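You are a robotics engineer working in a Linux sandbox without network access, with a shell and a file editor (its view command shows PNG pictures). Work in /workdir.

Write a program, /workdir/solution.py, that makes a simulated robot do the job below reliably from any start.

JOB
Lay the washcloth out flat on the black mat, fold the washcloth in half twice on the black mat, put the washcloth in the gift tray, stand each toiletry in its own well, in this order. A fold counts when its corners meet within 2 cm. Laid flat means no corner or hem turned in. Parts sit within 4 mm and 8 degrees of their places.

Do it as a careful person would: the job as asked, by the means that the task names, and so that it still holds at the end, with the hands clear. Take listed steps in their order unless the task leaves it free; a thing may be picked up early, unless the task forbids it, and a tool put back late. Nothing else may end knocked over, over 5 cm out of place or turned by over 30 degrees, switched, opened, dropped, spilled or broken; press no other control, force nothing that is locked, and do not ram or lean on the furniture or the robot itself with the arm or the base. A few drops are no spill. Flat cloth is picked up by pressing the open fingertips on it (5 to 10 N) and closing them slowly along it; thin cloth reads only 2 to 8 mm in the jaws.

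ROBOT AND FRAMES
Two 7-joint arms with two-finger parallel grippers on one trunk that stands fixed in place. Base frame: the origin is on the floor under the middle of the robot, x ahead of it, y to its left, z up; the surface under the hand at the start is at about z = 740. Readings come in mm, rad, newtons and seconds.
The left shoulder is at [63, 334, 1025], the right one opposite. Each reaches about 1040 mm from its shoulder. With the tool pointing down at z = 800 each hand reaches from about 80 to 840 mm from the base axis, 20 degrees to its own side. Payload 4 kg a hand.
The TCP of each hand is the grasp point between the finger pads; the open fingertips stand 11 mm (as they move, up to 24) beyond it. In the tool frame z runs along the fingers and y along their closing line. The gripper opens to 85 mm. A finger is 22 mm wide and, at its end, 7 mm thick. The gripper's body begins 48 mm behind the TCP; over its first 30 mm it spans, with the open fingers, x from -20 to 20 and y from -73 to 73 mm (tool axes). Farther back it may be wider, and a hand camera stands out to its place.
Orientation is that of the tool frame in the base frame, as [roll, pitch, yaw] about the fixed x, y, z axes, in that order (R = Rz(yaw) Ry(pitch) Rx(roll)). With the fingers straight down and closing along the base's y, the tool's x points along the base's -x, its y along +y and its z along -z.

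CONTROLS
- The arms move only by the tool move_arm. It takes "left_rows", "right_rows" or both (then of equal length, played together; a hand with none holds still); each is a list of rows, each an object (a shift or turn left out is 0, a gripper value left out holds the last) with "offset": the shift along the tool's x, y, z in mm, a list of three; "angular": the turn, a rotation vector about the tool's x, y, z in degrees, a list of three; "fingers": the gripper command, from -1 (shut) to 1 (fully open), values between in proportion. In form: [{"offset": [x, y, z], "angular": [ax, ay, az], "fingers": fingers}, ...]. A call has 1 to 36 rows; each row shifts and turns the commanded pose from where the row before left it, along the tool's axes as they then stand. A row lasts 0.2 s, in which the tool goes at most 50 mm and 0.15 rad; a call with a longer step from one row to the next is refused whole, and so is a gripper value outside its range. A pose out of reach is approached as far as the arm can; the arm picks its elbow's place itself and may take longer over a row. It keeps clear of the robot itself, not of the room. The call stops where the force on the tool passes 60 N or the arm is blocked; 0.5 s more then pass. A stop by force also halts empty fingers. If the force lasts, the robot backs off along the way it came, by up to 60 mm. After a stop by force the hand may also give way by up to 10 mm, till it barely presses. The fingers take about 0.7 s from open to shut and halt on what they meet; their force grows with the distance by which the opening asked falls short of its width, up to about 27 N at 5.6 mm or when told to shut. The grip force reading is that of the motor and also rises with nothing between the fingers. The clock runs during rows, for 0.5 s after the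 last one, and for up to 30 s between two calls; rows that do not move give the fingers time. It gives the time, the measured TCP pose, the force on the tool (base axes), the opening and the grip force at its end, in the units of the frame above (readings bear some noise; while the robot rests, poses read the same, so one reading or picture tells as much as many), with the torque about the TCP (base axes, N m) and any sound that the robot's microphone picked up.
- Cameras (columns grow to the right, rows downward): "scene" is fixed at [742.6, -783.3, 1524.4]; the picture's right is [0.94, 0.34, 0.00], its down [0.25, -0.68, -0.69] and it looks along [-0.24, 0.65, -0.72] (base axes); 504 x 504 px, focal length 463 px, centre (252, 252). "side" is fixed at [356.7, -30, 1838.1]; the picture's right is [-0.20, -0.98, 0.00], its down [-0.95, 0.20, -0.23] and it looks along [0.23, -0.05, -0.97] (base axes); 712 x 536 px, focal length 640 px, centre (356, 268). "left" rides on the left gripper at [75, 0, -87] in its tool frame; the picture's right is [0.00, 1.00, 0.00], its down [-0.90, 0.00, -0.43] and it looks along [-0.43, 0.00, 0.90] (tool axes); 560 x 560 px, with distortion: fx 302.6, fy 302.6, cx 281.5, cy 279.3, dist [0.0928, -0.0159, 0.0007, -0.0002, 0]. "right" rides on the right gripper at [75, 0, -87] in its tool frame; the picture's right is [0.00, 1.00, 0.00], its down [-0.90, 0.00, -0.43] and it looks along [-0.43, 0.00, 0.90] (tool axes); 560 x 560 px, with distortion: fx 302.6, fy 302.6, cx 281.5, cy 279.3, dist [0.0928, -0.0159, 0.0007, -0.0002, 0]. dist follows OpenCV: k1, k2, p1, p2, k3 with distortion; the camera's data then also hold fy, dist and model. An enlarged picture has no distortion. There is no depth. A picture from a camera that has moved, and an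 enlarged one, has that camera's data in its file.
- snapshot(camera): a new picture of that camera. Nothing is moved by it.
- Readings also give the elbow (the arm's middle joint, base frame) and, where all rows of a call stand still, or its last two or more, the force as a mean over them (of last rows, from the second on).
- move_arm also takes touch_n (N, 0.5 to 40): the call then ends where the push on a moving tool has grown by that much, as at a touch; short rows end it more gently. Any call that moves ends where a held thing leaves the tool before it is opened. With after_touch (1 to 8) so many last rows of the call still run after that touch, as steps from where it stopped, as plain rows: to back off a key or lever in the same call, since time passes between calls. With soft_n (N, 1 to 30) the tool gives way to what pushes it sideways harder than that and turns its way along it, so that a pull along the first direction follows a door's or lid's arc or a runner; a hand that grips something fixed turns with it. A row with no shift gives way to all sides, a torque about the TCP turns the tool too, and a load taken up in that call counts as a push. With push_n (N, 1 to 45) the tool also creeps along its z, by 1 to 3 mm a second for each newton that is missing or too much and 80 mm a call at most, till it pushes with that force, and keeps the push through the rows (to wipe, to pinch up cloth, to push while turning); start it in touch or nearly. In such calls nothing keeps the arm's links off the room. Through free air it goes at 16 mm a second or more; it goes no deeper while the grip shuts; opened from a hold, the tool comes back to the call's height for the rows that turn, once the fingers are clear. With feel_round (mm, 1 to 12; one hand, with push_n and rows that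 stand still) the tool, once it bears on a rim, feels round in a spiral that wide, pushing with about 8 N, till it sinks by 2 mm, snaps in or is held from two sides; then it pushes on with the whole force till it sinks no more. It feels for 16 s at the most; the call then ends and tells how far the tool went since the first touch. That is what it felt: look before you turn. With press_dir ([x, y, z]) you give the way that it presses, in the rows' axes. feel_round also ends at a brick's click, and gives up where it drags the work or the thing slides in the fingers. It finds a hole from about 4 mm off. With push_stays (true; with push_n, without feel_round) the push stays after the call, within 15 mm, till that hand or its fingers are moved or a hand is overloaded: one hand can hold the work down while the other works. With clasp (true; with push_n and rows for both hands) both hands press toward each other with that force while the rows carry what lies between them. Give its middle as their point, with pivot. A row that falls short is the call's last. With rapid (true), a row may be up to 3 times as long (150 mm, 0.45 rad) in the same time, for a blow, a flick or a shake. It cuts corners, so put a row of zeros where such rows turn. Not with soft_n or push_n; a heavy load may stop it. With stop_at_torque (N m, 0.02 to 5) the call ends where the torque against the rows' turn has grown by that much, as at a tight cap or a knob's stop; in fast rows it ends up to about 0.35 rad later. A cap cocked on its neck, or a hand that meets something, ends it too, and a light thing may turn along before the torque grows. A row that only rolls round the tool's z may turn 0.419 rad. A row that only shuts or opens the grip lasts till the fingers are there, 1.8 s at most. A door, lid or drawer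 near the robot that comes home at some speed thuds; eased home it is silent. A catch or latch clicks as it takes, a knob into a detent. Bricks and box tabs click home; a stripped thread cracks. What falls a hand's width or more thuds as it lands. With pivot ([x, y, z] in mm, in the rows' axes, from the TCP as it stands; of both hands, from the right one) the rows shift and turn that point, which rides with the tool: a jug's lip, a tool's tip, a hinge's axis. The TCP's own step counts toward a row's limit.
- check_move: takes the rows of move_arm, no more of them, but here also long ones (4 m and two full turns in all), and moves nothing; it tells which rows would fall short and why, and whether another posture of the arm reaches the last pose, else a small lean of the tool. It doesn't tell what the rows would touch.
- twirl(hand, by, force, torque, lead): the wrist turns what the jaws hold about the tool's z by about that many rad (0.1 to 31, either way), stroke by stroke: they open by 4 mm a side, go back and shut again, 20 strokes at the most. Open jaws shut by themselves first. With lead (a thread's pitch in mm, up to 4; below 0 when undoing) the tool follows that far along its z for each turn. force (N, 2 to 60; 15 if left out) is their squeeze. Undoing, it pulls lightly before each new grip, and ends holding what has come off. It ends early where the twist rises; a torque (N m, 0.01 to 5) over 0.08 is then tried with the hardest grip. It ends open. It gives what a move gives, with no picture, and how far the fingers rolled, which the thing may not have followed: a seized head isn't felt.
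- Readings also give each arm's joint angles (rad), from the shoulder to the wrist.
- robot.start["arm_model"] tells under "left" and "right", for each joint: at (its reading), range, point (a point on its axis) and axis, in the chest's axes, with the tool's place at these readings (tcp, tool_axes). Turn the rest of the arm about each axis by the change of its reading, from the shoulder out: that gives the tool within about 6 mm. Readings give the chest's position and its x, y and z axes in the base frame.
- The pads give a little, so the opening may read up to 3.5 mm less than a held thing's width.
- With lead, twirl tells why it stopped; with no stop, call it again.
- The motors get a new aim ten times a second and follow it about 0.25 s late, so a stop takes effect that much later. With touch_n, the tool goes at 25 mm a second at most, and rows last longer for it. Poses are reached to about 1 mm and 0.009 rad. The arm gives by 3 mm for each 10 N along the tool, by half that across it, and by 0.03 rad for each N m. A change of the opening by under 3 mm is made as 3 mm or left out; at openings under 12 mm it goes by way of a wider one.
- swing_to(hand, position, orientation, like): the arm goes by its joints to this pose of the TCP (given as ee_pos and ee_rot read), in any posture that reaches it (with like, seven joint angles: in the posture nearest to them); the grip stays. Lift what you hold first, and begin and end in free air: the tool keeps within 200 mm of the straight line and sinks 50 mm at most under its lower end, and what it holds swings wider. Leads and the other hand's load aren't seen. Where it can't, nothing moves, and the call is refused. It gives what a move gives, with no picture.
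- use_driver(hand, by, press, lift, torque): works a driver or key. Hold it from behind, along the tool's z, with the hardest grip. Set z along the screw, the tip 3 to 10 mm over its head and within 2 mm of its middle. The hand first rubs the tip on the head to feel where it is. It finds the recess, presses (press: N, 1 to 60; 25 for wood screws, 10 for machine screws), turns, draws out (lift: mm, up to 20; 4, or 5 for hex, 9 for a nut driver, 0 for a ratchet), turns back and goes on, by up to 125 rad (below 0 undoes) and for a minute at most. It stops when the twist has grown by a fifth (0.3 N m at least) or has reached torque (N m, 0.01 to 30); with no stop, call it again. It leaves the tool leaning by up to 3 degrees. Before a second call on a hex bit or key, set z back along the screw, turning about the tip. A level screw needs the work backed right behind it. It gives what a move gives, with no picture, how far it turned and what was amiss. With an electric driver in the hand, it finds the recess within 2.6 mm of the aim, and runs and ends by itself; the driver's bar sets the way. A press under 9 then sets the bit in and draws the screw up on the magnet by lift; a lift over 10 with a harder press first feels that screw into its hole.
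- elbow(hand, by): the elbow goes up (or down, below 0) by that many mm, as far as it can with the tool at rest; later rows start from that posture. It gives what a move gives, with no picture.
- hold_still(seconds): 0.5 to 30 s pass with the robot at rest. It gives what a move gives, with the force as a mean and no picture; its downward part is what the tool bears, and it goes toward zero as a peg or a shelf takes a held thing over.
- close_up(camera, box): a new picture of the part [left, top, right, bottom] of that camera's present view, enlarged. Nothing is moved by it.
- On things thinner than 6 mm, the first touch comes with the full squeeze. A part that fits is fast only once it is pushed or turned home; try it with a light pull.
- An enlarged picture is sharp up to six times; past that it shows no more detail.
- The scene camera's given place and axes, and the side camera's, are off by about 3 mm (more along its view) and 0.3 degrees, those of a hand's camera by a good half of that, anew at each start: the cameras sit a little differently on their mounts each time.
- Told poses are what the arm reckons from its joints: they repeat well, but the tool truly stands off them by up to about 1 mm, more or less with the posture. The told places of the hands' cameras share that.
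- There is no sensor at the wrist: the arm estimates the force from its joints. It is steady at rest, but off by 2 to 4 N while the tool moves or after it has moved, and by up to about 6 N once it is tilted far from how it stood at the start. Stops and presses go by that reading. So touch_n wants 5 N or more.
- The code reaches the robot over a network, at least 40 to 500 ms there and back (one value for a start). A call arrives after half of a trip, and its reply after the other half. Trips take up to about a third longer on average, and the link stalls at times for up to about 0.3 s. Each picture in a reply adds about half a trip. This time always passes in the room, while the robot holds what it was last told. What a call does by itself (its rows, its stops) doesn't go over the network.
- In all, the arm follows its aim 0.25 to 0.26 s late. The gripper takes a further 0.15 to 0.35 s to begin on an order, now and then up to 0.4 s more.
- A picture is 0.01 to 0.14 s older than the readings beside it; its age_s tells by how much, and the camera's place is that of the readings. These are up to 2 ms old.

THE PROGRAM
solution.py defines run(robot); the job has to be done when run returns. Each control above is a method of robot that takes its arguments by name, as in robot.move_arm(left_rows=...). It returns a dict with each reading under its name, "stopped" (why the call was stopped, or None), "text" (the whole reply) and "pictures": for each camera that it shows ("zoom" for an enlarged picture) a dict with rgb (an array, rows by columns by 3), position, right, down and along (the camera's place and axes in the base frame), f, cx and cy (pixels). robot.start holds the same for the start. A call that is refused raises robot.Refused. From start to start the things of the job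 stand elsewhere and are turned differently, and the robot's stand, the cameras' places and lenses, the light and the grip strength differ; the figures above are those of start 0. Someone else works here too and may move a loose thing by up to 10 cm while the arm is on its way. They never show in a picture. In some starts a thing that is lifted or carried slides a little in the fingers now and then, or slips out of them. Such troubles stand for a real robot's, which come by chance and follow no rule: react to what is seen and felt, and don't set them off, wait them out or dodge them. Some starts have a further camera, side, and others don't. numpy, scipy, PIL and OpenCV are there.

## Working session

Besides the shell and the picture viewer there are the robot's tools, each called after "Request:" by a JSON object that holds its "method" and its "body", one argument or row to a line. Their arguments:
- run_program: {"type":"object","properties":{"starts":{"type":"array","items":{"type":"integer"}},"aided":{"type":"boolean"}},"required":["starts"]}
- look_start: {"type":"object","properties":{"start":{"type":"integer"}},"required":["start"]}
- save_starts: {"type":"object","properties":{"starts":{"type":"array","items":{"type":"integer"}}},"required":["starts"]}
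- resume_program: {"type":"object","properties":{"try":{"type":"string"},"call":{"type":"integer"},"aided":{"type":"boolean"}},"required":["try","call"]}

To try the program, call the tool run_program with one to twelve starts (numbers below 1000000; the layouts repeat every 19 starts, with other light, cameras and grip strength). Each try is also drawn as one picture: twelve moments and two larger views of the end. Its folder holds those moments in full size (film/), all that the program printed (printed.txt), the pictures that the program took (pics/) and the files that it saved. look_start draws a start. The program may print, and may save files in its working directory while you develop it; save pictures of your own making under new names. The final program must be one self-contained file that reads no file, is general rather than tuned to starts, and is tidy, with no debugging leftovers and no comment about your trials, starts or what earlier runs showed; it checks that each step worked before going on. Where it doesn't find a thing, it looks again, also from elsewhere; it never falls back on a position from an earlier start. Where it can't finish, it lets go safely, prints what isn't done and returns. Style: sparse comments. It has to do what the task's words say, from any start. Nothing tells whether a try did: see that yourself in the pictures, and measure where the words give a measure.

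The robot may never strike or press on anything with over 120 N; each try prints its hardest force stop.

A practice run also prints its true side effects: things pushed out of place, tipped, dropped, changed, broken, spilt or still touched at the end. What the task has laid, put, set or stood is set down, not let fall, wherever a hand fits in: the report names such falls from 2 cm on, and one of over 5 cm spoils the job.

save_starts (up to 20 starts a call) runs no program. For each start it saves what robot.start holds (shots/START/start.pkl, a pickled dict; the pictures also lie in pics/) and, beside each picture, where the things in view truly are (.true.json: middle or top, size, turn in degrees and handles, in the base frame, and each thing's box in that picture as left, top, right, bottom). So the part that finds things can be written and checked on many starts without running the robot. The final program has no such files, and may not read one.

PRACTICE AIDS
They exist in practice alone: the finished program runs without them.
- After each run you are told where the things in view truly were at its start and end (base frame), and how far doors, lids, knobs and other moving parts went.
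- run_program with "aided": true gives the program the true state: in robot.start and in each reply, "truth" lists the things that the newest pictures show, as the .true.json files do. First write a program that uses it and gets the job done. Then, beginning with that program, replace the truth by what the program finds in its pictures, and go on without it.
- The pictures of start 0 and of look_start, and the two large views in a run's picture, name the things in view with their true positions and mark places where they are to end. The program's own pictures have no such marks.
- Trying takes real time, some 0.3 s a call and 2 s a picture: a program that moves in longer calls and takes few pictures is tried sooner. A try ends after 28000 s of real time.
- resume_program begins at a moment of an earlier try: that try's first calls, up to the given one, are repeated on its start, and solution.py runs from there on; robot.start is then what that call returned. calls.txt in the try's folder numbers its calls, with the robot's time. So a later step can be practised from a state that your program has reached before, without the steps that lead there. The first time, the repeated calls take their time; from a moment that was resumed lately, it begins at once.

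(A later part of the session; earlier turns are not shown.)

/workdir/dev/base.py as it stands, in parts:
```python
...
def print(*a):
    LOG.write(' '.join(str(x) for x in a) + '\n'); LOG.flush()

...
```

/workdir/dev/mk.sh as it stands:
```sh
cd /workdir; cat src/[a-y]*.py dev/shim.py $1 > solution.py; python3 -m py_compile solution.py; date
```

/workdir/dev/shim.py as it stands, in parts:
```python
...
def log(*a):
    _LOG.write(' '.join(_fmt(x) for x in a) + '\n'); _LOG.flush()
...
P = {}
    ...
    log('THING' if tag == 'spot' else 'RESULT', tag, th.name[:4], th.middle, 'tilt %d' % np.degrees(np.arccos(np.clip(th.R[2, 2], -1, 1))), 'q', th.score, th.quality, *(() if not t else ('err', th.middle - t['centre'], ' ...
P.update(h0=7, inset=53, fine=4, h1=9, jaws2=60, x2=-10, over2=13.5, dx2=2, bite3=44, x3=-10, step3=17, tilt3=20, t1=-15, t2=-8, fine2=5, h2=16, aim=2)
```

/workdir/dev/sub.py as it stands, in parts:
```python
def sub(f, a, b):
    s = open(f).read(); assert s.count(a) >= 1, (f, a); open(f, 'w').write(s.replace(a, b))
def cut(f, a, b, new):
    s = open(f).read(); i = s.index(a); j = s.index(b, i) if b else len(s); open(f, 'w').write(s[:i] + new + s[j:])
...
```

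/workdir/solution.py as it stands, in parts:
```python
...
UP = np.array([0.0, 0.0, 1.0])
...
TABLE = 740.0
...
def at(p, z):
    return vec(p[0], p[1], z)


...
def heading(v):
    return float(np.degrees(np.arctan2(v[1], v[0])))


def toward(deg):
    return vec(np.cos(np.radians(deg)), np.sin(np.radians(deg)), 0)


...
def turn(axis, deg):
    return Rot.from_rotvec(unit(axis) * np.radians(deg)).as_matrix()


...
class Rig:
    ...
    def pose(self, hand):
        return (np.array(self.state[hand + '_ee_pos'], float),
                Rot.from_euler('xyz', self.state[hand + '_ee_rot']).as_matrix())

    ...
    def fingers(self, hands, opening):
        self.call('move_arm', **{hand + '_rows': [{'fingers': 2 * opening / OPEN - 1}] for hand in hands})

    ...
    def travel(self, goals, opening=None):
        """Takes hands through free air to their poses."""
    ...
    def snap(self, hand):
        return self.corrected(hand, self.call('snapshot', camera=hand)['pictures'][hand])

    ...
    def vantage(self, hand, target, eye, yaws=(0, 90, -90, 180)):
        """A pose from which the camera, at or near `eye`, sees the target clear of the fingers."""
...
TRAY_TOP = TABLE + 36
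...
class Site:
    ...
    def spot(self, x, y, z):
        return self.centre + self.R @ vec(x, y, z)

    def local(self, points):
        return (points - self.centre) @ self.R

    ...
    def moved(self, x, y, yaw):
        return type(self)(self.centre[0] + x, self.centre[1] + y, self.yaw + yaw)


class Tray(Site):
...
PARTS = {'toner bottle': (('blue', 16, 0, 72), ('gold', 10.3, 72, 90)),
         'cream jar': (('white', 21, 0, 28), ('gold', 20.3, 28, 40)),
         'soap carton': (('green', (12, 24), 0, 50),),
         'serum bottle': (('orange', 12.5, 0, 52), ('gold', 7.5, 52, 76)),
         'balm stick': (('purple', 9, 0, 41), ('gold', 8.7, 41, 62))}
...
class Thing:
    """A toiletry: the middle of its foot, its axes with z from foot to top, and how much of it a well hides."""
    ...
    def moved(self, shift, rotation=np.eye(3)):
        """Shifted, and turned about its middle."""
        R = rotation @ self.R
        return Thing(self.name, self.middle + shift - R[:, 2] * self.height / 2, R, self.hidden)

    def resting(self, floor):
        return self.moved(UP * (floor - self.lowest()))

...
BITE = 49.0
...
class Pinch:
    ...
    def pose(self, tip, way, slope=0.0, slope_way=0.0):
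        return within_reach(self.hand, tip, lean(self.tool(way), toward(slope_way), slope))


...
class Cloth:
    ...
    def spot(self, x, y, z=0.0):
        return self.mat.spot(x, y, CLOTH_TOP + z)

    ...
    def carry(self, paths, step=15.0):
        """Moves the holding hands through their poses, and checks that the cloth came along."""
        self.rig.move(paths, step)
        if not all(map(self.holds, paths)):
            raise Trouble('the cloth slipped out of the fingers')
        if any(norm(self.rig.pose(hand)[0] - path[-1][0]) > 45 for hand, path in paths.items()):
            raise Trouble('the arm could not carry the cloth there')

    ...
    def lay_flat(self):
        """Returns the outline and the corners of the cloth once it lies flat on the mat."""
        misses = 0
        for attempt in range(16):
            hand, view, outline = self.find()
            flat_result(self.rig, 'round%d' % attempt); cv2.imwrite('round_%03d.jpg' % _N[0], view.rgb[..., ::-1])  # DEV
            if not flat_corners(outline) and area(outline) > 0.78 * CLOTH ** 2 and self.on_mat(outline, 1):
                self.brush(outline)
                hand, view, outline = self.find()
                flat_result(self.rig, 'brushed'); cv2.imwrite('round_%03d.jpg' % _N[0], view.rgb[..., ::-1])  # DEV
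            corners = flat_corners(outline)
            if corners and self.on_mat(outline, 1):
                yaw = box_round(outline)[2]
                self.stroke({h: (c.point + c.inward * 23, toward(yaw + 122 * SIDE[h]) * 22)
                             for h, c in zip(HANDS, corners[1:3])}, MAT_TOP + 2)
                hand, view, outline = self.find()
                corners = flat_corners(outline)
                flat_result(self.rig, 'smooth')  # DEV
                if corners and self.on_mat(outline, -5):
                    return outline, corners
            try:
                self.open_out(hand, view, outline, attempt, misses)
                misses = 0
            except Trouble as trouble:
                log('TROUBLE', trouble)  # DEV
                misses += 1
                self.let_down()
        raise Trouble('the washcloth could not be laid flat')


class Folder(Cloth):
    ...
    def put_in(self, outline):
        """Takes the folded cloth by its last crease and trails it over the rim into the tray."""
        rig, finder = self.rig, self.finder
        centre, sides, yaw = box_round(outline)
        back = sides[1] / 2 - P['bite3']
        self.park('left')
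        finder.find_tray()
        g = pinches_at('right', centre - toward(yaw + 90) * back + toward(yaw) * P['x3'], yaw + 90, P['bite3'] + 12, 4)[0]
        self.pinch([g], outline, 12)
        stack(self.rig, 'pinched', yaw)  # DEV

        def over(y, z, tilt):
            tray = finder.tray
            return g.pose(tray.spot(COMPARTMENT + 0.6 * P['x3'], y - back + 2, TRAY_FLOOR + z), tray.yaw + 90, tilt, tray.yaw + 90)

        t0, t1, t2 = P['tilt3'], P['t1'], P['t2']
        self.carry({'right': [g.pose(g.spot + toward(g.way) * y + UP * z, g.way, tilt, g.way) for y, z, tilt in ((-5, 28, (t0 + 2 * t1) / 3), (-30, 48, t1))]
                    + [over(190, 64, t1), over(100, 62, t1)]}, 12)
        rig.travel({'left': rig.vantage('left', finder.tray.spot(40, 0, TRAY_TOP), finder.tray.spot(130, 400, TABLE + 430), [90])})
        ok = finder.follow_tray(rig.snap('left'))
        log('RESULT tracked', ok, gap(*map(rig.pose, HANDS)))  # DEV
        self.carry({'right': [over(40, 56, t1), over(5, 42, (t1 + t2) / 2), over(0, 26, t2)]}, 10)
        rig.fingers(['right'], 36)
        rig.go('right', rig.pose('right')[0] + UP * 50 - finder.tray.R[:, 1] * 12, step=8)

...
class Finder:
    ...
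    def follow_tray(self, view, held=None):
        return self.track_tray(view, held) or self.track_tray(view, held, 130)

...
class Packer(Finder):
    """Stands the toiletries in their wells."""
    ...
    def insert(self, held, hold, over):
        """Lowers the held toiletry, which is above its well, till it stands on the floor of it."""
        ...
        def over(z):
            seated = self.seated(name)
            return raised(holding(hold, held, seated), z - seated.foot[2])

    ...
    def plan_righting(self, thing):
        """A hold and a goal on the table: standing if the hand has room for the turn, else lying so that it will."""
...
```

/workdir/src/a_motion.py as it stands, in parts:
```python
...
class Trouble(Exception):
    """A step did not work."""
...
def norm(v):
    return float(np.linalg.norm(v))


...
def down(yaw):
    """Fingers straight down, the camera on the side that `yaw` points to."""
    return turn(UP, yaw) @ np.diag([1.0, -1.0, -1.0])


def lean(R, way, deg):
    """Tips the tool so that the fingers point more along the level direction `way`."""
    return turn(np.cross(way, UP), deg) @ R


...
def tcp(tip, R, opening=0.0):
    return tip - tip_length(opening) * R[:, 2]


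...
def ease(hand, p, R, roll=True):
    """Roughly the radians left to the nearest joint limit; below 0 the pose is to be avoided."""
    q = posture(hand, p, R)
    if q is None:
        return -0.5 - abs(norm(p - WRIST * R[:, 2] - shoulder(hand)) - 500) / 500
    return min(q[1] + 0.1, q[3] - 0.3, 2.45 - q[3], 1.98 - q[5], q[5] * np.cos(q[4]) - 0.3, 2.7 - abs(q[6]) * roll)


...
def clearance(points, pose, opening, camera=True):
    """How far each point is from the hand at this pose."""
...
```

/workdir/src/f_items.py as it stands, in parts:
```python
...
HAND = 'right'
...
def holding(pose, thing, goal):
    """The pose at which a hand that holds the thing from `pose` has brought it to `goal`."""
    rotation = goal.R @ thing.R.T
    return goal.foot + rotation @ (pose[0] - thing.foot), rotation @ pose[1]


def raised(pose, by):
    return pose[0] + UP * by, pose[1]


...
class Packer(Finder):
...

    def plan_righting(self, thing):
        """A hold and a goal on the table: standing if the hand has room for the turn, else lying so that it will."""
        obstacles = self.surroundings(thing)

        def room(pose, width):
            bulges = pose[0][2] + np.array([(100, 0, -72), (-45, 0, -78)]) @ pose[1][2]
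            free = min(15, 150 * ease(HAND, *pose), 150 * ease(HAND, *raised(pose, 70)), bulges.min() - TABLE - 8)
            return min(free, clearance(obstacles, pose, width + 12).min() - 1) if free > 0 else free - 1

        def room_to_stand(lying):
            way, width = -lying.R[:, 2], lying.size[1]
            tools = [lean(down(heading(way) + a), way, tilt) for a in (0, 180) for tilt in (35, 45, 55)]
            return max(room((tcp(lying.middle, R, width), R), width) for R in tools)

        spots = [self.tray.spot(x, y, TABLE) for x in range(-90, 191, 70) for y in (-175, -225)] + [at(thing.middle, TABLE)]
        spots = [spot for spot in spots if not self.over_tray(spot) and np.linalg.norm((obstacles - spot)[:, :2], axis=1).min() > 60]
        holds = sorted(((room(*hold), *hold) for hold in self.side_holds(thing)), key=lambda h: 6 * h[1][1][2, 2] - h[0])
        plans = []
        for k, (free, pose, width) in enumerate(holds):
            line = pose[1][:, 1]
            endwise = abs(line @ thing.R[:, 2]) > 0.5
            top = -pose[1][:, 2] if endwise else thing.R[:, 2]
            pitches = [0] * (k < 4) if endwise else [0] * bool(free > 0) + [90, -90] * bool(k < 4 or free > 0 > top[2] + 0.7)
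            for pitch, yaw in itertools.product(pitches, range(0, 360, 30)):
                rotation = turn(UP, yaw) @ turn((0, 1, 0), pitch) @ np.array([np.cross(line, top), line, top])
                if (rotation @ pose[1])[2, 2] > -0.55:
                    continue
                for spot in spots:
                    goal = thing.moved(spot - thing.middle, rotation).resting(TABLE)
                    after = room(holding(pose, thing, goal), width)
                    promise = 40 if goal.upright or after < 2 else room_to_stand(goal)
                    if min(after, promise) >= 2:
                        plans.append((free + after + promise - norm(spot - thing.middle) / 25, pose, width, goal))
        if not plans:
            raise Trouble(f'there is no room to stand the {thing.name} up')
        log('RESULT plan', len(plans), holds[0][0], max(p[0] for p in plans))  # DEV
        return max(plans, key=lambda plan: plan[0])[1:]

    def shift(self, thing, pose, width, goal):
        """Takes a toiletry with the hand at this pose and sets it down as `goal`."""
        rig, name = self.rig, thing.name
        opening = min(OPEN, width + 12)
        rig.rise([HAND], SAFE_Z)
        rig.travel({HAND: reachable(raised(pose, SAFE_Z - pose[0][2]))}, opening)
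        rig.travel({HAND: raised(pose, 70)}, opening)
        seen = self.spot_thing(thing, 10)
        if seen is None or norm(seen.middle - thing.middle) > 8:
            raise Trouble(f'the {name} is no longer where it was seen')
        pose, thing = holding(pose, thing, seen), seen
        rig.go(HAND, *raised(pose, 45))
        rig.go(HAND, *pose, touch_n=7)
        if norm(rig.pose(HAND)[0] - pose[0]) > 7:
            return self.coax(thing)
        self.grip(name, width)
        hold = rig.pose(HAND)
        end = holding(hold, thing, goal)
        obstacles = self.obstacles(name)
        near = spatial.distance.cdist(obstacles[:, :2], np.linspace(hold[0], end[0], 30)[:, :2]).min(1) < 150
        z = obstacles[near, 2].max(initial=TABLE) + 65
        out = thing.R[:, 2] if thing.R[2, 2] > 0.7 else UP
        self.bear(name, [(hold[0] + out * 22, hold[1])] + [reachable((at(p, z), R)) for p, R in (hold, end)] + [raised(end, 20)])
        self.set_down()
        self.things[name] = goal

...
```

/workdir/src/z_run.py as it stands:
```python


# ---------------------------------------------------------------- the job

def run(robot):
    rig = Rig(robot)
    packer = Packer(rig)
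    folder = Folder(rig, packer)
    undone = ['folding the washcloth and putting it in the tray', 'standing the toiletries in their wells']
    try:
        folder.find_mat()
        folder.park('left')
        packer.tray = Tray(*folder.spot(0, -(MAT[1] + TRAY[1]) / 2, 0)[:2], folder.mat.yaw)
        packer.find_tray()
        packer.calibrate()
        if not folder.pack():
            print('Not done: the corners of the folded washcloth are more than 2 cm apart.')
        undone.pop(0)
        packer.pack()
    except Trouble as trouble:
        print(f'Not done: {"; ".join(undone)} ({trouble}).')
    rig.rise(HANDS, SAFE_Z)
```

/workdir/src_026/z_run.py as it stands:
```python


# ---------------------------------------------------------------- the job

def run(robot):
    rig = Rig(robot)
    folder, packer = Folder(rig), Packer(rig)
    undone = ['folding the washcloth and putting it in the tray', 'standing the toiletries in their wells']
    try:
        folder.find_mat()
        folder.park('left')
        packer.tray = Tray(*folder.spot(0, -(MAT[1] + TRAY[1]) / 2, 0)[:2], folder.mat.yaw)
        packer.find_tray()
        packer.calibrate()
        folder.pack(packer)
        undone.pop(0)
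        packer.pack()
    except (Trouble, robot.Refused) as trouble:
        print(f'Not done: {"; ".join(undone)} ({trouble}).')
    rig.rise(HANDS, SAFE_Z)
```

```bash
cd /workdir; cat dev/sub.py; cat dev/s.sh dev/s2.sh dev/s3.sh; grep -n "P\[" src/*.py; ls runs/028_start1 | head -30
```

```text
def sub(f, a, b):
    s = open(f).read(); assert s.count(a) >= 1, (f, a); open(f, 'w').write(s.replace(a, b))
def cut(f, a, b, new):
    s = open(f).read(); i = s.index(a); j = s.index(b, i) if b else len(s); open(f, 'w').write(s[:i] + new + s[j:])
A,B,C,D,E,F,G=['/workdir/src/'+n for n in ('a_motion.py','b_clothvis.py','c_trayvis.py','d_itemvis.py','e_cloth.py','f_items.py','z_run.py')]
cd /workdir; for d in $(ls -dv runs/$1_start*); do echo "== $d"; grep -E "${2:-PARAM|RESULT|TROUBLE}" $d/log.txt | sed -E "s/RESULT //; s/'//g; s/(round[0-9]+ #[0-9]+ open 0\.[0-8][0-9]).*/\1/" | awk '/^round.* open 0\.[0-8][0-9]$/{printf "%s%s ", $2, "="$4; next} {print}' | cut -c1-190; done; date
sh /workdir/dev/s.sh $1 | grep -v -E "^(smooth|f1raw)" | sed -E 's/ top [0-9]+ *$//; s/ spans.*//; s/ #[0-9]+ \[/ [/; s/== runs.[0-9]*_start/\n== /; s/PARAM //; s/ span 234//' | tr '\n' '|' | sed 's/||/\n/g'
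cd /workdir; for d in $(ls -dv runs/$1_start${2:-*}); do echo; echo "== $d"; awk '/RESULT survey/{f=1} f' $d/log.txt | grep -E "RESULT (DROP|inspect|plan|coax|felt|depth|survey)|TROUBLE" | grep -v "test drop" | sed -E 's/RESULT //; s/TROUBLE the /!/; s/ q 0.00 0.00//; s/\.[0-9]+//g; s/, /,/g; s/^depth (....).*/in-\1/; s/ (bottle|stick|jar|carton)//; s/^survey ([0-9]).*/sv\1/; s/inspect/I/; s/is no longer where it was seen/gone/; s/tilt /t/g; s/ q 0 0//; s/ err \[-?[0-2],-?[0-2],-?[0-2]\]//' | tr '\n' '|' | cut -c1-${3:-1500}; done; date
src/e_cloth.py:20:        self.step, self.steepest = {0: (0, 0), 1: (2, 20), 2: (8, 20), 4: (P['step3'], P['tilt3'])}[layers]
src/e_cloth.py:343:        self.stroke(strokes, MAT_TOP + P['h0'])
src/e_cloth.py:411:            span = at(corner.point + ahead * P['inset'] + left * (lead - SIDE[g.hand] * 24) - g.mark, 0)
src/e_cloth.py:423:            if not P['fine'] < norm(miss) < 45 or strokes == 3:
src/e_cloth.py:425:            self.stroke({'left': (top - toward(way) * 28, miss + unit(miss))}, MAT_TOP + P['h1'])
src/e_cloth.py:435:        edge = outline[np.argmin(np.linalg.norm(outline - right_end - toward(way - 90) * (70 + P['x2']), axis=1))]
src/e_cloth.py:436:        g = pinches_at('left', edge + left * (P['jaws2'] - 8), way, P['jaws2'], 2)[0]
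src/e_cloth.py:438:        span = left * ((left_end + right_end - 2 * g.mark) @ left + P['over2']) + toward(way - 90) * P['dx2']
src/e_cloth.py:454:        return top, ahead * 0.7 * ((outer - top) @ ahead + 7) - left * (jut + P['aim']), spread
src/e_cloth.py:471:            if not P['fine2'] < norm(miss) < 35 or strokes == 3:
src/e_cloth.py:474:            self.stroke({'left': (top - toward(yaw + 135) * 32, miss)}, MAT_TOP + P['h2'])
src/e_cloth.py:480:        back = sides[1] / 2 - P['bite3']
src/e_cloth.py:483:        g = pinches_at('right', centre - toward(yaw + 90) * back + toward(yaw) * P['x3'], yaw + 90, P['bite3'] + 12, 4)[0]
src/e_cloth.py:489:            return g.pose(tray.spot(COMPARTMENT + 0.6 * P['x3'], y - back + 2, TRAY_FLOOR + z), tray.yaw + 90, tilt, tray.yaw + 90)
src/e_cloth.py:491:        t0, t1, t2 = P['tilt3'], P['t1'], P['t2']
src/f_items.py:83:                P['cast'] = self.cast  # DEV
calls.txt
d.pkl
film
film.png
log.txt
pics
printed.txt
round_020.jpg
round_037.jpg
round_117.jpg
round_132.jpg
round_147.jpg
round_170.jpg
round_187.jpg
round_216.jpg
round_240.jpg
round_257.jpg
round_274.jpg
round_361.jpg
round_379.jpg
round_394.jpg
round_411.jpg
round_428.jpg
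round_434.jpg
round_451.jpg
solution.py
```

```bash
cd /workdir; cp -r src src_028; cd dev; cat > _e.py <<'EOF'
from sub import *
sub(E,"(P['step3'], P['tilt3'])","(17, 20)")
sub(E,"MAT_TOP + P['h0']","MAT_TOP + 7")
sub(E,"ahead * P['inset']","ahead * (BITE + 4)")
sub(E,"P['fine'] <","4 <")
sub(E,"MAT_TOP + P['h1']","MAT_TOP + 9")
sub(E,"(70 + P['x2'])","60")
sub(E,"edge + left * (P['jaws2'] - 8), way, P['jaws2'], 2","edge + left * 52, way, 60, 2")
sub(E,"+ P['over2']) + toward(way - 90) * P['dx2']","+ 13.5) + toward(way - 90) * 2")
sub(E,"(jut + P['aim'])","(jut + 2)")
sub(E,"P['fine2'] <","5 <")
sub(E,"MAT_TOP + P['h2']","MAT_TOP + 16")
sub(E,"back = sides[1] / 2 - P['bite3']","back = sides[1] / 2 - 44")
sub(E,"+ toward(yaw) * P['x3'], yaw + 90, P['bite3'] + 12, 4","- toward(yaw) * 10, yaw + 90, 56, 4")
sub(E,"COMPARTMENT + 0.6 * P['x3']","COMPARTMENT - 6")
cut(E,"        t0, t1, t2 = P","        rig.fingers(['right'], 36)","""        lifts = [g.pose(g.spot + toward(g.way) * y + UP * z, g.way, tilt, g.way) for y, z, tilt in ((-5, 28, -3.3), (-30, 48, -15))]
        self.carry({'right': lifts + [over(190, 64, -15), over(100, 62, -15)]}, 12)
        rig.travel({'left': rig.vantage('left', finder.tray.spot(40, 0, TRAY_TOP), finder.tray.spot(130, 400, TABLE + 430), [90])})
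        finder.follow_tray(rig.snap('left'))
        self.carry({'right': [over(40, 56, -15), over(5, 42, -11.5), over(0, 26, -8)]}, 10)
""")
sub('/workdir/dev/shim.py',"P.update(h0=7, inset=53, fine=4, h1=9, jaws2=60, x2=-10, over2=13.5, dx2=2, bite3=44, x3=-10, step3=17, tilt3=20, t1=-15, t2=-8, fine2=5, h2=16, aim=2)","")
EOF
python3 _e.py; cat > final.sh <<'EOF'
cd /workdir; cat src/[a-z]*.py | grep -v '# DEV$' > solution.py; python3 -m py_compile solution.py; grep -n -E "\blog\(|\bP\[|DEV|imwrite|truth|_N\[" solution.py; python3 dev/lint.py; wc -l solution.py; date
EOF
cat > lint.py <<'EOF'
import ast, builtins, re, symtable
src=open('/workdir/solution.py').read(); tree=ast.parse(src)
names=[n.id for n in ast.walk(tree) if isinstance(n,ast.Name) and isinstance(n.ctx,ast.Load)]+[n.attr for n in ast.walk(tree) if isinstance(n,ast.Attribute) and isinstance(n.ctx,ast.Load)]
for n in ast.walk(tree):
    if isinstance(n,(ast.FunctionDef,ast.ClassDef)) and n.name not in names and not n.name.startswith('__') and n.name!='run': print('unused def',n.name)
    if isinstance(n,ast.Attribute) and isinstance(n.ctx,ast.Store) and n.attr not in names: print('unused attr',n.attr,n.lineno)
top=symtable.symtable(src,'s','exec')
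G={s.get_name() for s in top.get_symbols() if s.is_assigned() or s.is_imported() or s.is_namespace()}
for g in G:
    if g not in names and g!='run': print('unused global',g)
def used(t,name):
    try: s=t.lookup(name)
    except KeyError: return False
    return s.is_referenced() or any(used(c,name) for c in t.get_children())
def walk(t):
    for s in t.get_symbols():
        n=s.get_name()
        if s.is_global() and n not in G and not hasattr(builtins,n): print('undefined',n,t.get_name())
        if t.get_type()=='function' and s.is_local() and not used(t,n) and n not in('_','self','.0'): print('unused local',n,t.get_name(),t.get_lineno())
    for c in t.get_children(): walk(c)
walk(top)
print('long lines', sum(len(l)>125 for l in src.split('\n')), max(map(len,src.split('\n'))))
EOF
sh final.sh
```

```text
408:    c = np.log(rgb.astype(np.float32) + 4)
589:    light = np.log(view.sample(view.rgb.astype(np.float32).mean(2), grid) + 10)
723:    light = np.log(view.sample(cv2.GaussianBlur(view.rgb[..., 1].astype(np.float32), (0, 0), 1), grid) + 10)
819:        self['white'] = np.log(rgb[..., 1] + 10)
unused local centre square 76
unused local half square 76
unused local yaw square 76
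unused local R within_reach 112
unused local outward within_reach 112
unused local opening between 144
unused local pictures __init__ 225
unused local first play 254
unused local opening fingers 279
unused local opening route 282
unused local R genexpr 321
unused local z rise 323
unused local yaw flat_corners 558
unused local image genexpr 607
unused local light search_tray 718
unused local tray colour_cast 786
unused local y colour_cast 786
unused local size rims 832
unused local view hulls 873
unused local candidate score 918
unused local middles patches 938
unused local turns search_thing 958
unused local kind search_thing 958
unused local hand pinches_at 1053
unused local spot pinches_at 1053
unused local way pinches_at 1053
unused local jaws pinches_at 1053
unused local layers pinches_at 1053
unused local p corners 1146
unused local R corners 1146
unused local away release 1194
unused local way release 1194
unused local shift let_down 1201
unused local yaw lay_flat 1340
unused local trouble lay_flat 1340
unused local spot first_fold 1388
unused local span first_fold 1388
unused local span second_fold 1419
unused local trouble pack 1493
unused local higher calibrate 1593
unused local name obstacles 1671
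unused local back surroundings 1824
unused local way room_to_stand 1840
unused local z shift 1868
unused local trouble pack 1921
long lines 10 133
1959 solution.py
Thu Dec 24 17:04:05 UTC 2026
```

```bash
cd /workdir; sh dev/mk.sh src/z_run.py; cat > dev/t_plan2.py <<'EOF'
import sys,time,os; os.chdir('/tmp'); sys.path.insert(0,'/workdir')
from solution import *
import solution as S
from multiprocessing import Pool
class R: pass
def one(a):
    tx,ty,n,x,y,yaw=a
    p=Packer(R()); p.tray=Tray(tx,ty,0); p.placed=set(PARTS)-{n}
    t=Thing(n,p.tray.spot(x,y,TABLE),turn(UP,yaw)@turn((0,1,0),90)).resting(TABLE); t=t.moved(at(p.tray.spot(x,y,0)-t.middle,0))
    h=[]; L=[]
    S.log=lambda *a: L.append(a)
    for j in range(1,5):
      p.things={n:t}
      try: pose,w,t2=p.plan_righting(t)
      except Trouble: j='X%d'%j; break
      h.append((p.tray.local(t.middle)[:2].astype(int).tolist(), int(heading(t.R[:,2])), round(t.R[2,2],2), int(w), np.round(L[-1][1:],1).tolist())); t=t2
      if t.upright: break
    else: j='L'
    return j,a,h
rng=np.random.default_rng(0); A=[]
for tx,ty in ((376,-190),(426,-90),(476,-40),(526,-240),(576,-140),(626,-290)):
  for k in range(20):
    n=list(PARTS)[k%5]
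    while 1:
        x,y=rng.uniform(-130,290),rng.uniform(-270,0)
        if not (abs(x)<185 and y>-155): break
    A.append((tx,ty,n,int(x),int(y),int(rng.uniform(0,360))))
import collections
o=Pool(os.cpu_count()).map(one,A)
print(collections.Counter(r[0] for r in o))
for r in o:
    if r[0] not in (1,2): print(*r)
EOF
nproc; time python3 dev/t_plan2.py
```

```text
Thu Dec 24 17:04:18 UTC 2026
2
Counter({2: 76, 1: 27, 'L': 8, 3: 8, 4: 1})
L (376, -190, 'balm stick', -118, -236, 241) [([-118, -236], -118, np.float64(0.0), 62, [89.0, 15.0, 38.3]), ([50, -225], -90, np.float64(-0.0), 18, [107.0, 15.0, 44.6]), ([50, -225], -90, np.float64(0.0), 18, [107.0, 15.0, 44.6]), ([50, -225], -90, np.float64(0.0), 18, [107.0, 15.0, 44.6])]
L (376, -190, 'cream jar', 159, -164, 48) [([159, -164], 48, np.float64(0.0), 42, [69.0, 15.0, 42.1]), ([190, -225], -59, np.float64(0.0), 42, [120.0, 15.0, 44.2]), ([190, -225], -120, np.float64(0.0), 42, [134.0, 15.0, 44.2]), ([190, -225], -120, np.float64(0.0), 42, [134.0, 15.0, 44.2])]
L (376, -190, 'balm stick', 11, -164, 320) [([11, -164], -40, np.float64(0.0), 18, [163.0, 15.0, 43.6]), ([-20, -175], -60, np.float64(0.0), 18, [179.0, 15.0, 44.6]), ([-20, -175], -60, np.float64(0.0), 18, [179.0, 15.0, 44.6]), ([-20, -175], -60, np.float64(0.0), 18, [179.0, 15.0, 44.6])]
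L (376, -190, 'serum bottle', -46, -245, 208) [([-46, -245], -152, np.float64(0.0), 76, [65.0, 15.0, 39.9]), ([50, -225], 0, np.float64(-0.0), 25, [115.0, 15.0, 44.5]), ([50, -225], -90, np.float64(0.0), 25, [107.0, 15.0, 44.5]), ([50, -225], -90, np.float64(0.0), 25, [107.0, 15.0, 44.5])]
L (376, -190, 'balm stick', 23, -241, 226) [([23, -241], -134, np.float64(0.0), 62, [80.0, 15.0, 43.6]), ([50, -225], 0, np.float64(0.0), 18, [115.0, 15.0, 44.6]), ([50, -225], -90, np.float64(0.0), 18, [107.0, 15.0, 44.6]), ([50, -225], -90, np.float64(0.0), 18, [107.0, 15.0, 44.6])]
3 (376, -190, 'toner bottle', 259, -151, 343) [([259, -151], -17, np.float64(0.0), 32, [136.0, 0.6, 27.6]), ([190, -175], 59, np.float64(0.0), 32, [71.0, 15.0, 42.9]), ([190, -225], -59, np.float64(0.0), 32, [167.0, 15.0, 56.6])]
3 (376, -190, 'serum bottle', 188, -135, 190) [([188, -135], -170, np.float64(0.0), 76, [68.0, 9.4, 36.2]), ([120, -175], -30, np.float64(-0.0), 25, [104.0, 15.0, 44.5]), ([120, -175], -90, np.float64(0.0), 25, [149.0, 15.0, 63.3])]
3 (426, -90, 'toner bottle', 259, -8, 5) [([259, -8], 5, np.float64(0.0), 32, [87.0, 2.5, 25.2]), ([190, -175], 59, np.float64(0.0), 32, [104.0, 15.0, 42.9]), ([190, -225], 119, np.float64(0.0), 32, [216.0, 15.0, 59.8])]
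3 (426, -90, 'cream jar', 232, -5, 344) [([232, -5], -15, np.float64(0.0), 42, [121.0, 9.6, 32.5]), ([190, -175], 119, np.float64(0.0), 40, [77.0, 15.0, 42.8]), ([190, -225], -90, np.float64(0.0), 42, [167.0, 15.0, 53.5])]
4 (426, -90, 'cream jar', 275, -118, 93) [([275, -118], 92, np.float64(0.0), 40, [157.0, 2.2, 28.1]), ([190, -175], 60, np.float64(0.0), 42, [114.0, 15.0, 42.8]), ([190, -225], 119, np.float64(0.0), 42, [167.0, 15.0, 44.2]), ([190, -225], -90, np.float64(0.0), 42, [167.0, 15.0, 53.5])]
L (426, -90, 'balm stick', -26, -231, 241) [([-26, -231], -118, np.float64(0.0), 18, [107.0, 15.0, 42.8]), ([-20, -225], -90, np.float64(0.0), 18, [103.0, 15.0, 44.6]), ([-20, -225], -90, np.float64(0.0), 18, [103.0, 15.0, 44.6]), ([-20, -225], -90, np.float64(0.0), 18, [103.0, 15.0, 44.6])]
3 (476, -40, 'balm stick', 280, -110, 115) [([280, -110], 115, np.float64(0.0), 62, [161.0, 1.0, 26.5]), ([190, -175], 90, np.float64(-0.0), 18, [119.0, 15.0, 43.0]), ([190, -225], -59, np.float64(0.0), 18, [219.0, 15.0, 63.2])]
3 (476, -40, 'serum bottle', 198, -138, 152) [([198, -138], 152, np.float64(0.0), 76, [132.0, 6.1, 32.6]), ([120, -175], -30, np.float64(-0.0), 25, [159.0, 15.0, 44.5]), ([120, -175], -90, np.float64(0.0), 25, [221.0, 15.0, 66.4])]
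3 (526, -240, 'balm stick', 246, -112, 14) [([246, -112], 13, np.float64(0.0), 18, [148.0, 12.7, 39.3]), ([190, -175], 89, np.float64(0.0), 18, [130.0, 15.0, 42.2]), ([120, -175], -120, np.float64(0.0), 18, [255.0, 15.0, 68.6])]
L (626, -290, 'soap carton', 201, -106, 68) [([201, -106], 68, np.float64(0.0), 50, [100.0, 5.1, 29.2]), ([120, -225], -149, np.float64(-0.0), 50, [121.0, 15.0, 44.1]), ([120, -225], 120, np.float64(-0.0), 50, [118.0, 15.0, 44.3]), ([120, -225], 120, np.float64(-0.0), 50, [118.0, 15.0, 44.3])]
3 (626, -290, 'balm stick', 284, -154, 303) [([284, -154], -57, np.float64(0.0), 62, [110.0, 15.0, 37.8]), ([120, -225], 120, np.float64(0.0), 18, [148.0, 15.0, 44.6]), ([120, -225], -150, np.float64(0.0), 18, [170.0, 15.0, 64.0])]
L (626, -290, 'soap carton', 195, -45, 93) [([195, -45], 92, np.float64(0.0), 50, [99.0, 7.9, 29.9]), ([120, -225], -149, np.float64(0.0), 50, [120.0, 15.0, 44.2]), ([120, -225], 120, np.float64(0.0), 50, [118.0, 15.0, 44.3]), ([120, -225], 120, np.float64(-0.0), 50, [118.0, 15.0, 44.3])]
real	1m6.372s
user	2m8.804s
sys	0m0.127s
```

```bash
cd /workdir/dev; cat > _e.py <<'EOF'
from sub import *
cut(F,"        def room(pose, width):","        spots = [self.tray.spot(x, y, TABLE) for x in range(-90","""        def over_table(pose):
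            return pose[0][2] + min(np.array([(100, 0, -72), (-45, 0, -78)]) @ pose[1][2]) - TABLE - 8

        def room(pose, width):
            free = min(15, 150 * ease(HAND, *pose), 150 * ease(HAND, *raised(pose, 70)), over_table(pose))
            return min(free, clearance(obstacles, pose, width + 12).min() - 1) if free > 0 else free - 1

        def room_to_stand(lying):
            way, width = -lying.R[:, 2], lying.size[1]
            stood = lying.moved(0, turn(np.cross(UP, way), 90)).resting(TABLE)
            tools = [lean(down(heading(way) + a), way, tilt) for a in (0, 180) for tilt in (35, 45, 55)]
            poses = [(tcp(lying.middle + 9 * R[:, 2], R, width), R) for R in tools]
            return max(min(room(pose, width), over_table(holding(pose, lying, stood))) for pose in poses)

""")
sub(F,"promise = 40 if","promise = 50 if")
EOF
python3 _e.py; sh mk.sh src/z_run.py; cd ..; time python3 dev/t_plan2.py | sed 's/np.float64//g' | cut -c1-330
```

```text
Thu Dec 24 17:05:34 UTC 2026
Counter({2: 82, 1: 29, 'L': 7, 3: 2})
L (376, -190, 'balm stick', -118, -236, 241) [([-118, -236], -118, (0.0), 62, [89.0, 15.0, 38.3]), ([50, -225], -90, (-0.0), 18, [103.0, 15.0, 44.6]), ([50, -225], -90, (0.0), 18, [103.0, 15.0, 44.6]), ([50, -225], -90, (0.0), 18, [103.0, 15.0, 44.6])]
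L (376, -190, 'cream jar', 159, -164, 48) [([159, -164], 48, (0.0), 42, [52.0, 15.0, 42.1]), ([190, -225], -59, (0.0), 42, [99.0, 15.0, 44.2]), ([190, -225], -120, (0.0), 42, [116.0, 15.0, 44.2]), ([190, -225], -120, (0.0), 42, [116.0, 15.0, 44.2])]
L (376, -190, 'balm stick', 11, -164, 320) [([11, -164], -40, (0.0), 18, [157.0, 15.0, 43.6]), ([-20, -175], -60, (0.0), 18, [173.0, 15.0, 44.6]), ([-20, -175], -60, (0.0), 18, [173.0, 15.0, 44.6]), ([-20, -175], -60, (0.0), 18, [173.0, 15.0, 44.6])]
L (376, -190, 'serum bottle', -46, -245, 208) [([-46, -245], -152, (0.0), 76, [61.0, 15.0, 39.9]), ([50, -225], 0, (-0.0), 25, [112.0, 15.0, 44.5]), ([50, -225], -90, (0.0), 25, [103.0, 15.0, 44.5]), ([50, -225], -90, (0.0), 25, [103.0, 15.0, 44.5])]
L (376, -190, 'balm stick', 23, -241, 226) [([23, -241], -134, (0.0), 62, [76.0, 15.0, 43.6]), ([50, -225], 0, (0.0), 18, [112.0, 15.0, 44.6]), ([50, -225], -90, (0.0), 18, [103.0, 15.0, 44.6]), ([50, -225], -90, (0.0), 18, [103.0, 15.0, 44.6])]
3 (376, -190, 'serum bottle', 188, -135, 190) [([188, -135], -170, (0.0), 76, [60.0, 9.4, 36.2]), ([120, -175], -30, (-0.0), 25, [101.0, 15.0, 44.5]), ([120, -175], -90, (0.0), 25, [145.0, 15.0, 73.3])]
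3 (476, -40, 'serum bottle', 198, -138, 152) [([198, -138], 152, (0.0), 76, [120.0, 6.1, 32.6]), ([120, -175], -30, (-0.0), 25, [123.0, 15.0, 44.5]), ([120, -175], -90, (0.0), 25, [186.0, 15.0, 76.4])]
L (626, -290, 'soap carton', 201, -106, 68) [([201, -106], 68, (0.0), 50, [76.0, 5.1, 29.2]), ([120, -225], -149, (-0.0), 50, [103.0, 15.0, 44.1]), ([120, -225], -150, (-0.0), 50, [93.0, 15.0, 44.3]), ([120, -225], -150, (-0.0), 50, [93.0, 15.0, 44.3])]
L (626, -290, 'soap carton', 195, -45, 93) [([195, -45], 92, (0.0), 50, [76.0, 7.9, 29.9]), ([120, -225], -149, (0.0), 50, [103.0, 15.0, 44.2]), ([120, -225], -150, (0.0), 50, [93.0, 15.0, 44.3]), ([120, -225], -150, (-0.0), 50, [93.0, 15.0, 44.3])]
real	1m5.795s
user	2m6.281s
sys	0m0.080s
```

```bash
cd /workdir/dev; cat > _e.py <<'EOF'
from sub import *
sub(F,'''    def plan_righting(self, thing):
        """A hold and a goal on the table: standing if the hand has room for the turn, else lying so that it will."""
''','''    def shifts(self, thing):
        """Ways to set a fallen toiletry on the table, standing or lying: each a merit, a hold, its width and a goal."""
''')
sub(F,"        plans = []\n        for k, (free, pose, width)","        for k, (free, pose, width)")
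cut(F,"                        plans.append((free + after + promise","    def shift(self",'''                        yield free + after + promise - norm(spot - thing.middle) / 25, pose, width, goal

    def plan_righting(self, thing):
        """The best shift that stands the toiletry up, or else lays it so that the next one can."""
        plans = sorted(self.shifts(thing), key=lambda plan: -plan[0])
        if not plans:
            raise Trouble(f'there is no room to stand the {thing.name} up')
        log('RESULT plan', len(plans), plans[0][0])  # DEV
        for _, pose, width, goal in plans[:40:3]:
            if goal.upright or any(further[-1].upright for further in self.shifts(goal)):
                return pose, width, goal
        return plans[0][1:]

''')
EOF
python3 _e.py; sh mk.sh src/z_run.py; cd ..; time python3 dev/t_plan2.py | sed 's/np.float64//g' | cut -c1-330
```

```text
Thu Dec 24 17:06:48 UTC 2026
Counter({2: 89, 1: 29, 'L': 1, 3: 1})
L (376, -190, 'balm stick', 11, -164, 320) [([11, -164], -40, (0.0), 18, [157.0, 43.6]), ([-20, -175], -60, (0.0), 18, [173.0, 44.6]), ([-20, -175], -60, (0.0), 18, [173.0, 44.6]), ([-20, -175], -60, (0.0), 18, [173.0, 44.6])]
3 (376, -190, 'serum bottle', 188, -135, 190) [([188, -135], -170, (0.0), 76, [60.0, 36.2]), ([120, -175], -30, (-0.0), 25, [101.0, 44.5]), ([120, -175], -90, (0.0), 25, [145.0, 73.3])]
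real	1m50.245s
user	3m20.678s
sys	0m0.078s
```

```bash
cd /workdir/dev; cat > final.py <<'EOF'
import glob,re
s=''.join(open(f).read() for f in sorted(glob.glob('/workdir/src/[a-z]*.py')))
s=re.sub(r' as trouble:\n([^\n]*# DEV\n)',r':\n\1',s)
s=''.join(l for l in s.splitlines(True) if not l.rstrip().endswith('# DEV'))
open('/workdir/solution.py','w').write(s)
EOF
cat > final.sh <<'EOF'
cd /workdir; python3 dev/final.py; python3 -m py_compile solution.py; grep -n -E "[^.]\blog\(|\bP\[|DEV|imwrite|truth|_N\[" solution.py; python3 dev/lint.py; wc -l solution.py; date
EOF
python3 - <<'EOF'
s=open('lint.py').read()
s=s.replace("        if t.get_type()=='function' and s.is_local() and not used(t,n) and n not in('_','self','.0'): print('unused local',n,t.get_name(),t.get_lineno())\n","")
s+='''for f in ast.walk(tree):
    if isinstance(f,ast.FunctionDef):
        ld={n.id for n in ast.walk(f) if isinstance(n,ast.Name) and isinstance(n.ctx,ast.Load)}
        st={n.id for n in ast.walk(f) if isinstance(n,ast.Name) and isinstance(n.ctx,ast.Store)}|{a.arg for a in f.args.args}|{n.name for n in ast.walk(f) if isinstance(n,ast.ExceptHandler) and n.name}
        for n in st-ld-{'_','self'}: print('unused local',n,f.name,f.lineno)
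'''
open('lint.py','w').write(s)
EOF
sh final.sh
```

```text
long lines 10 133
1969 solution.py
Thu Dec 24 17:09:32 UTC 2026
```

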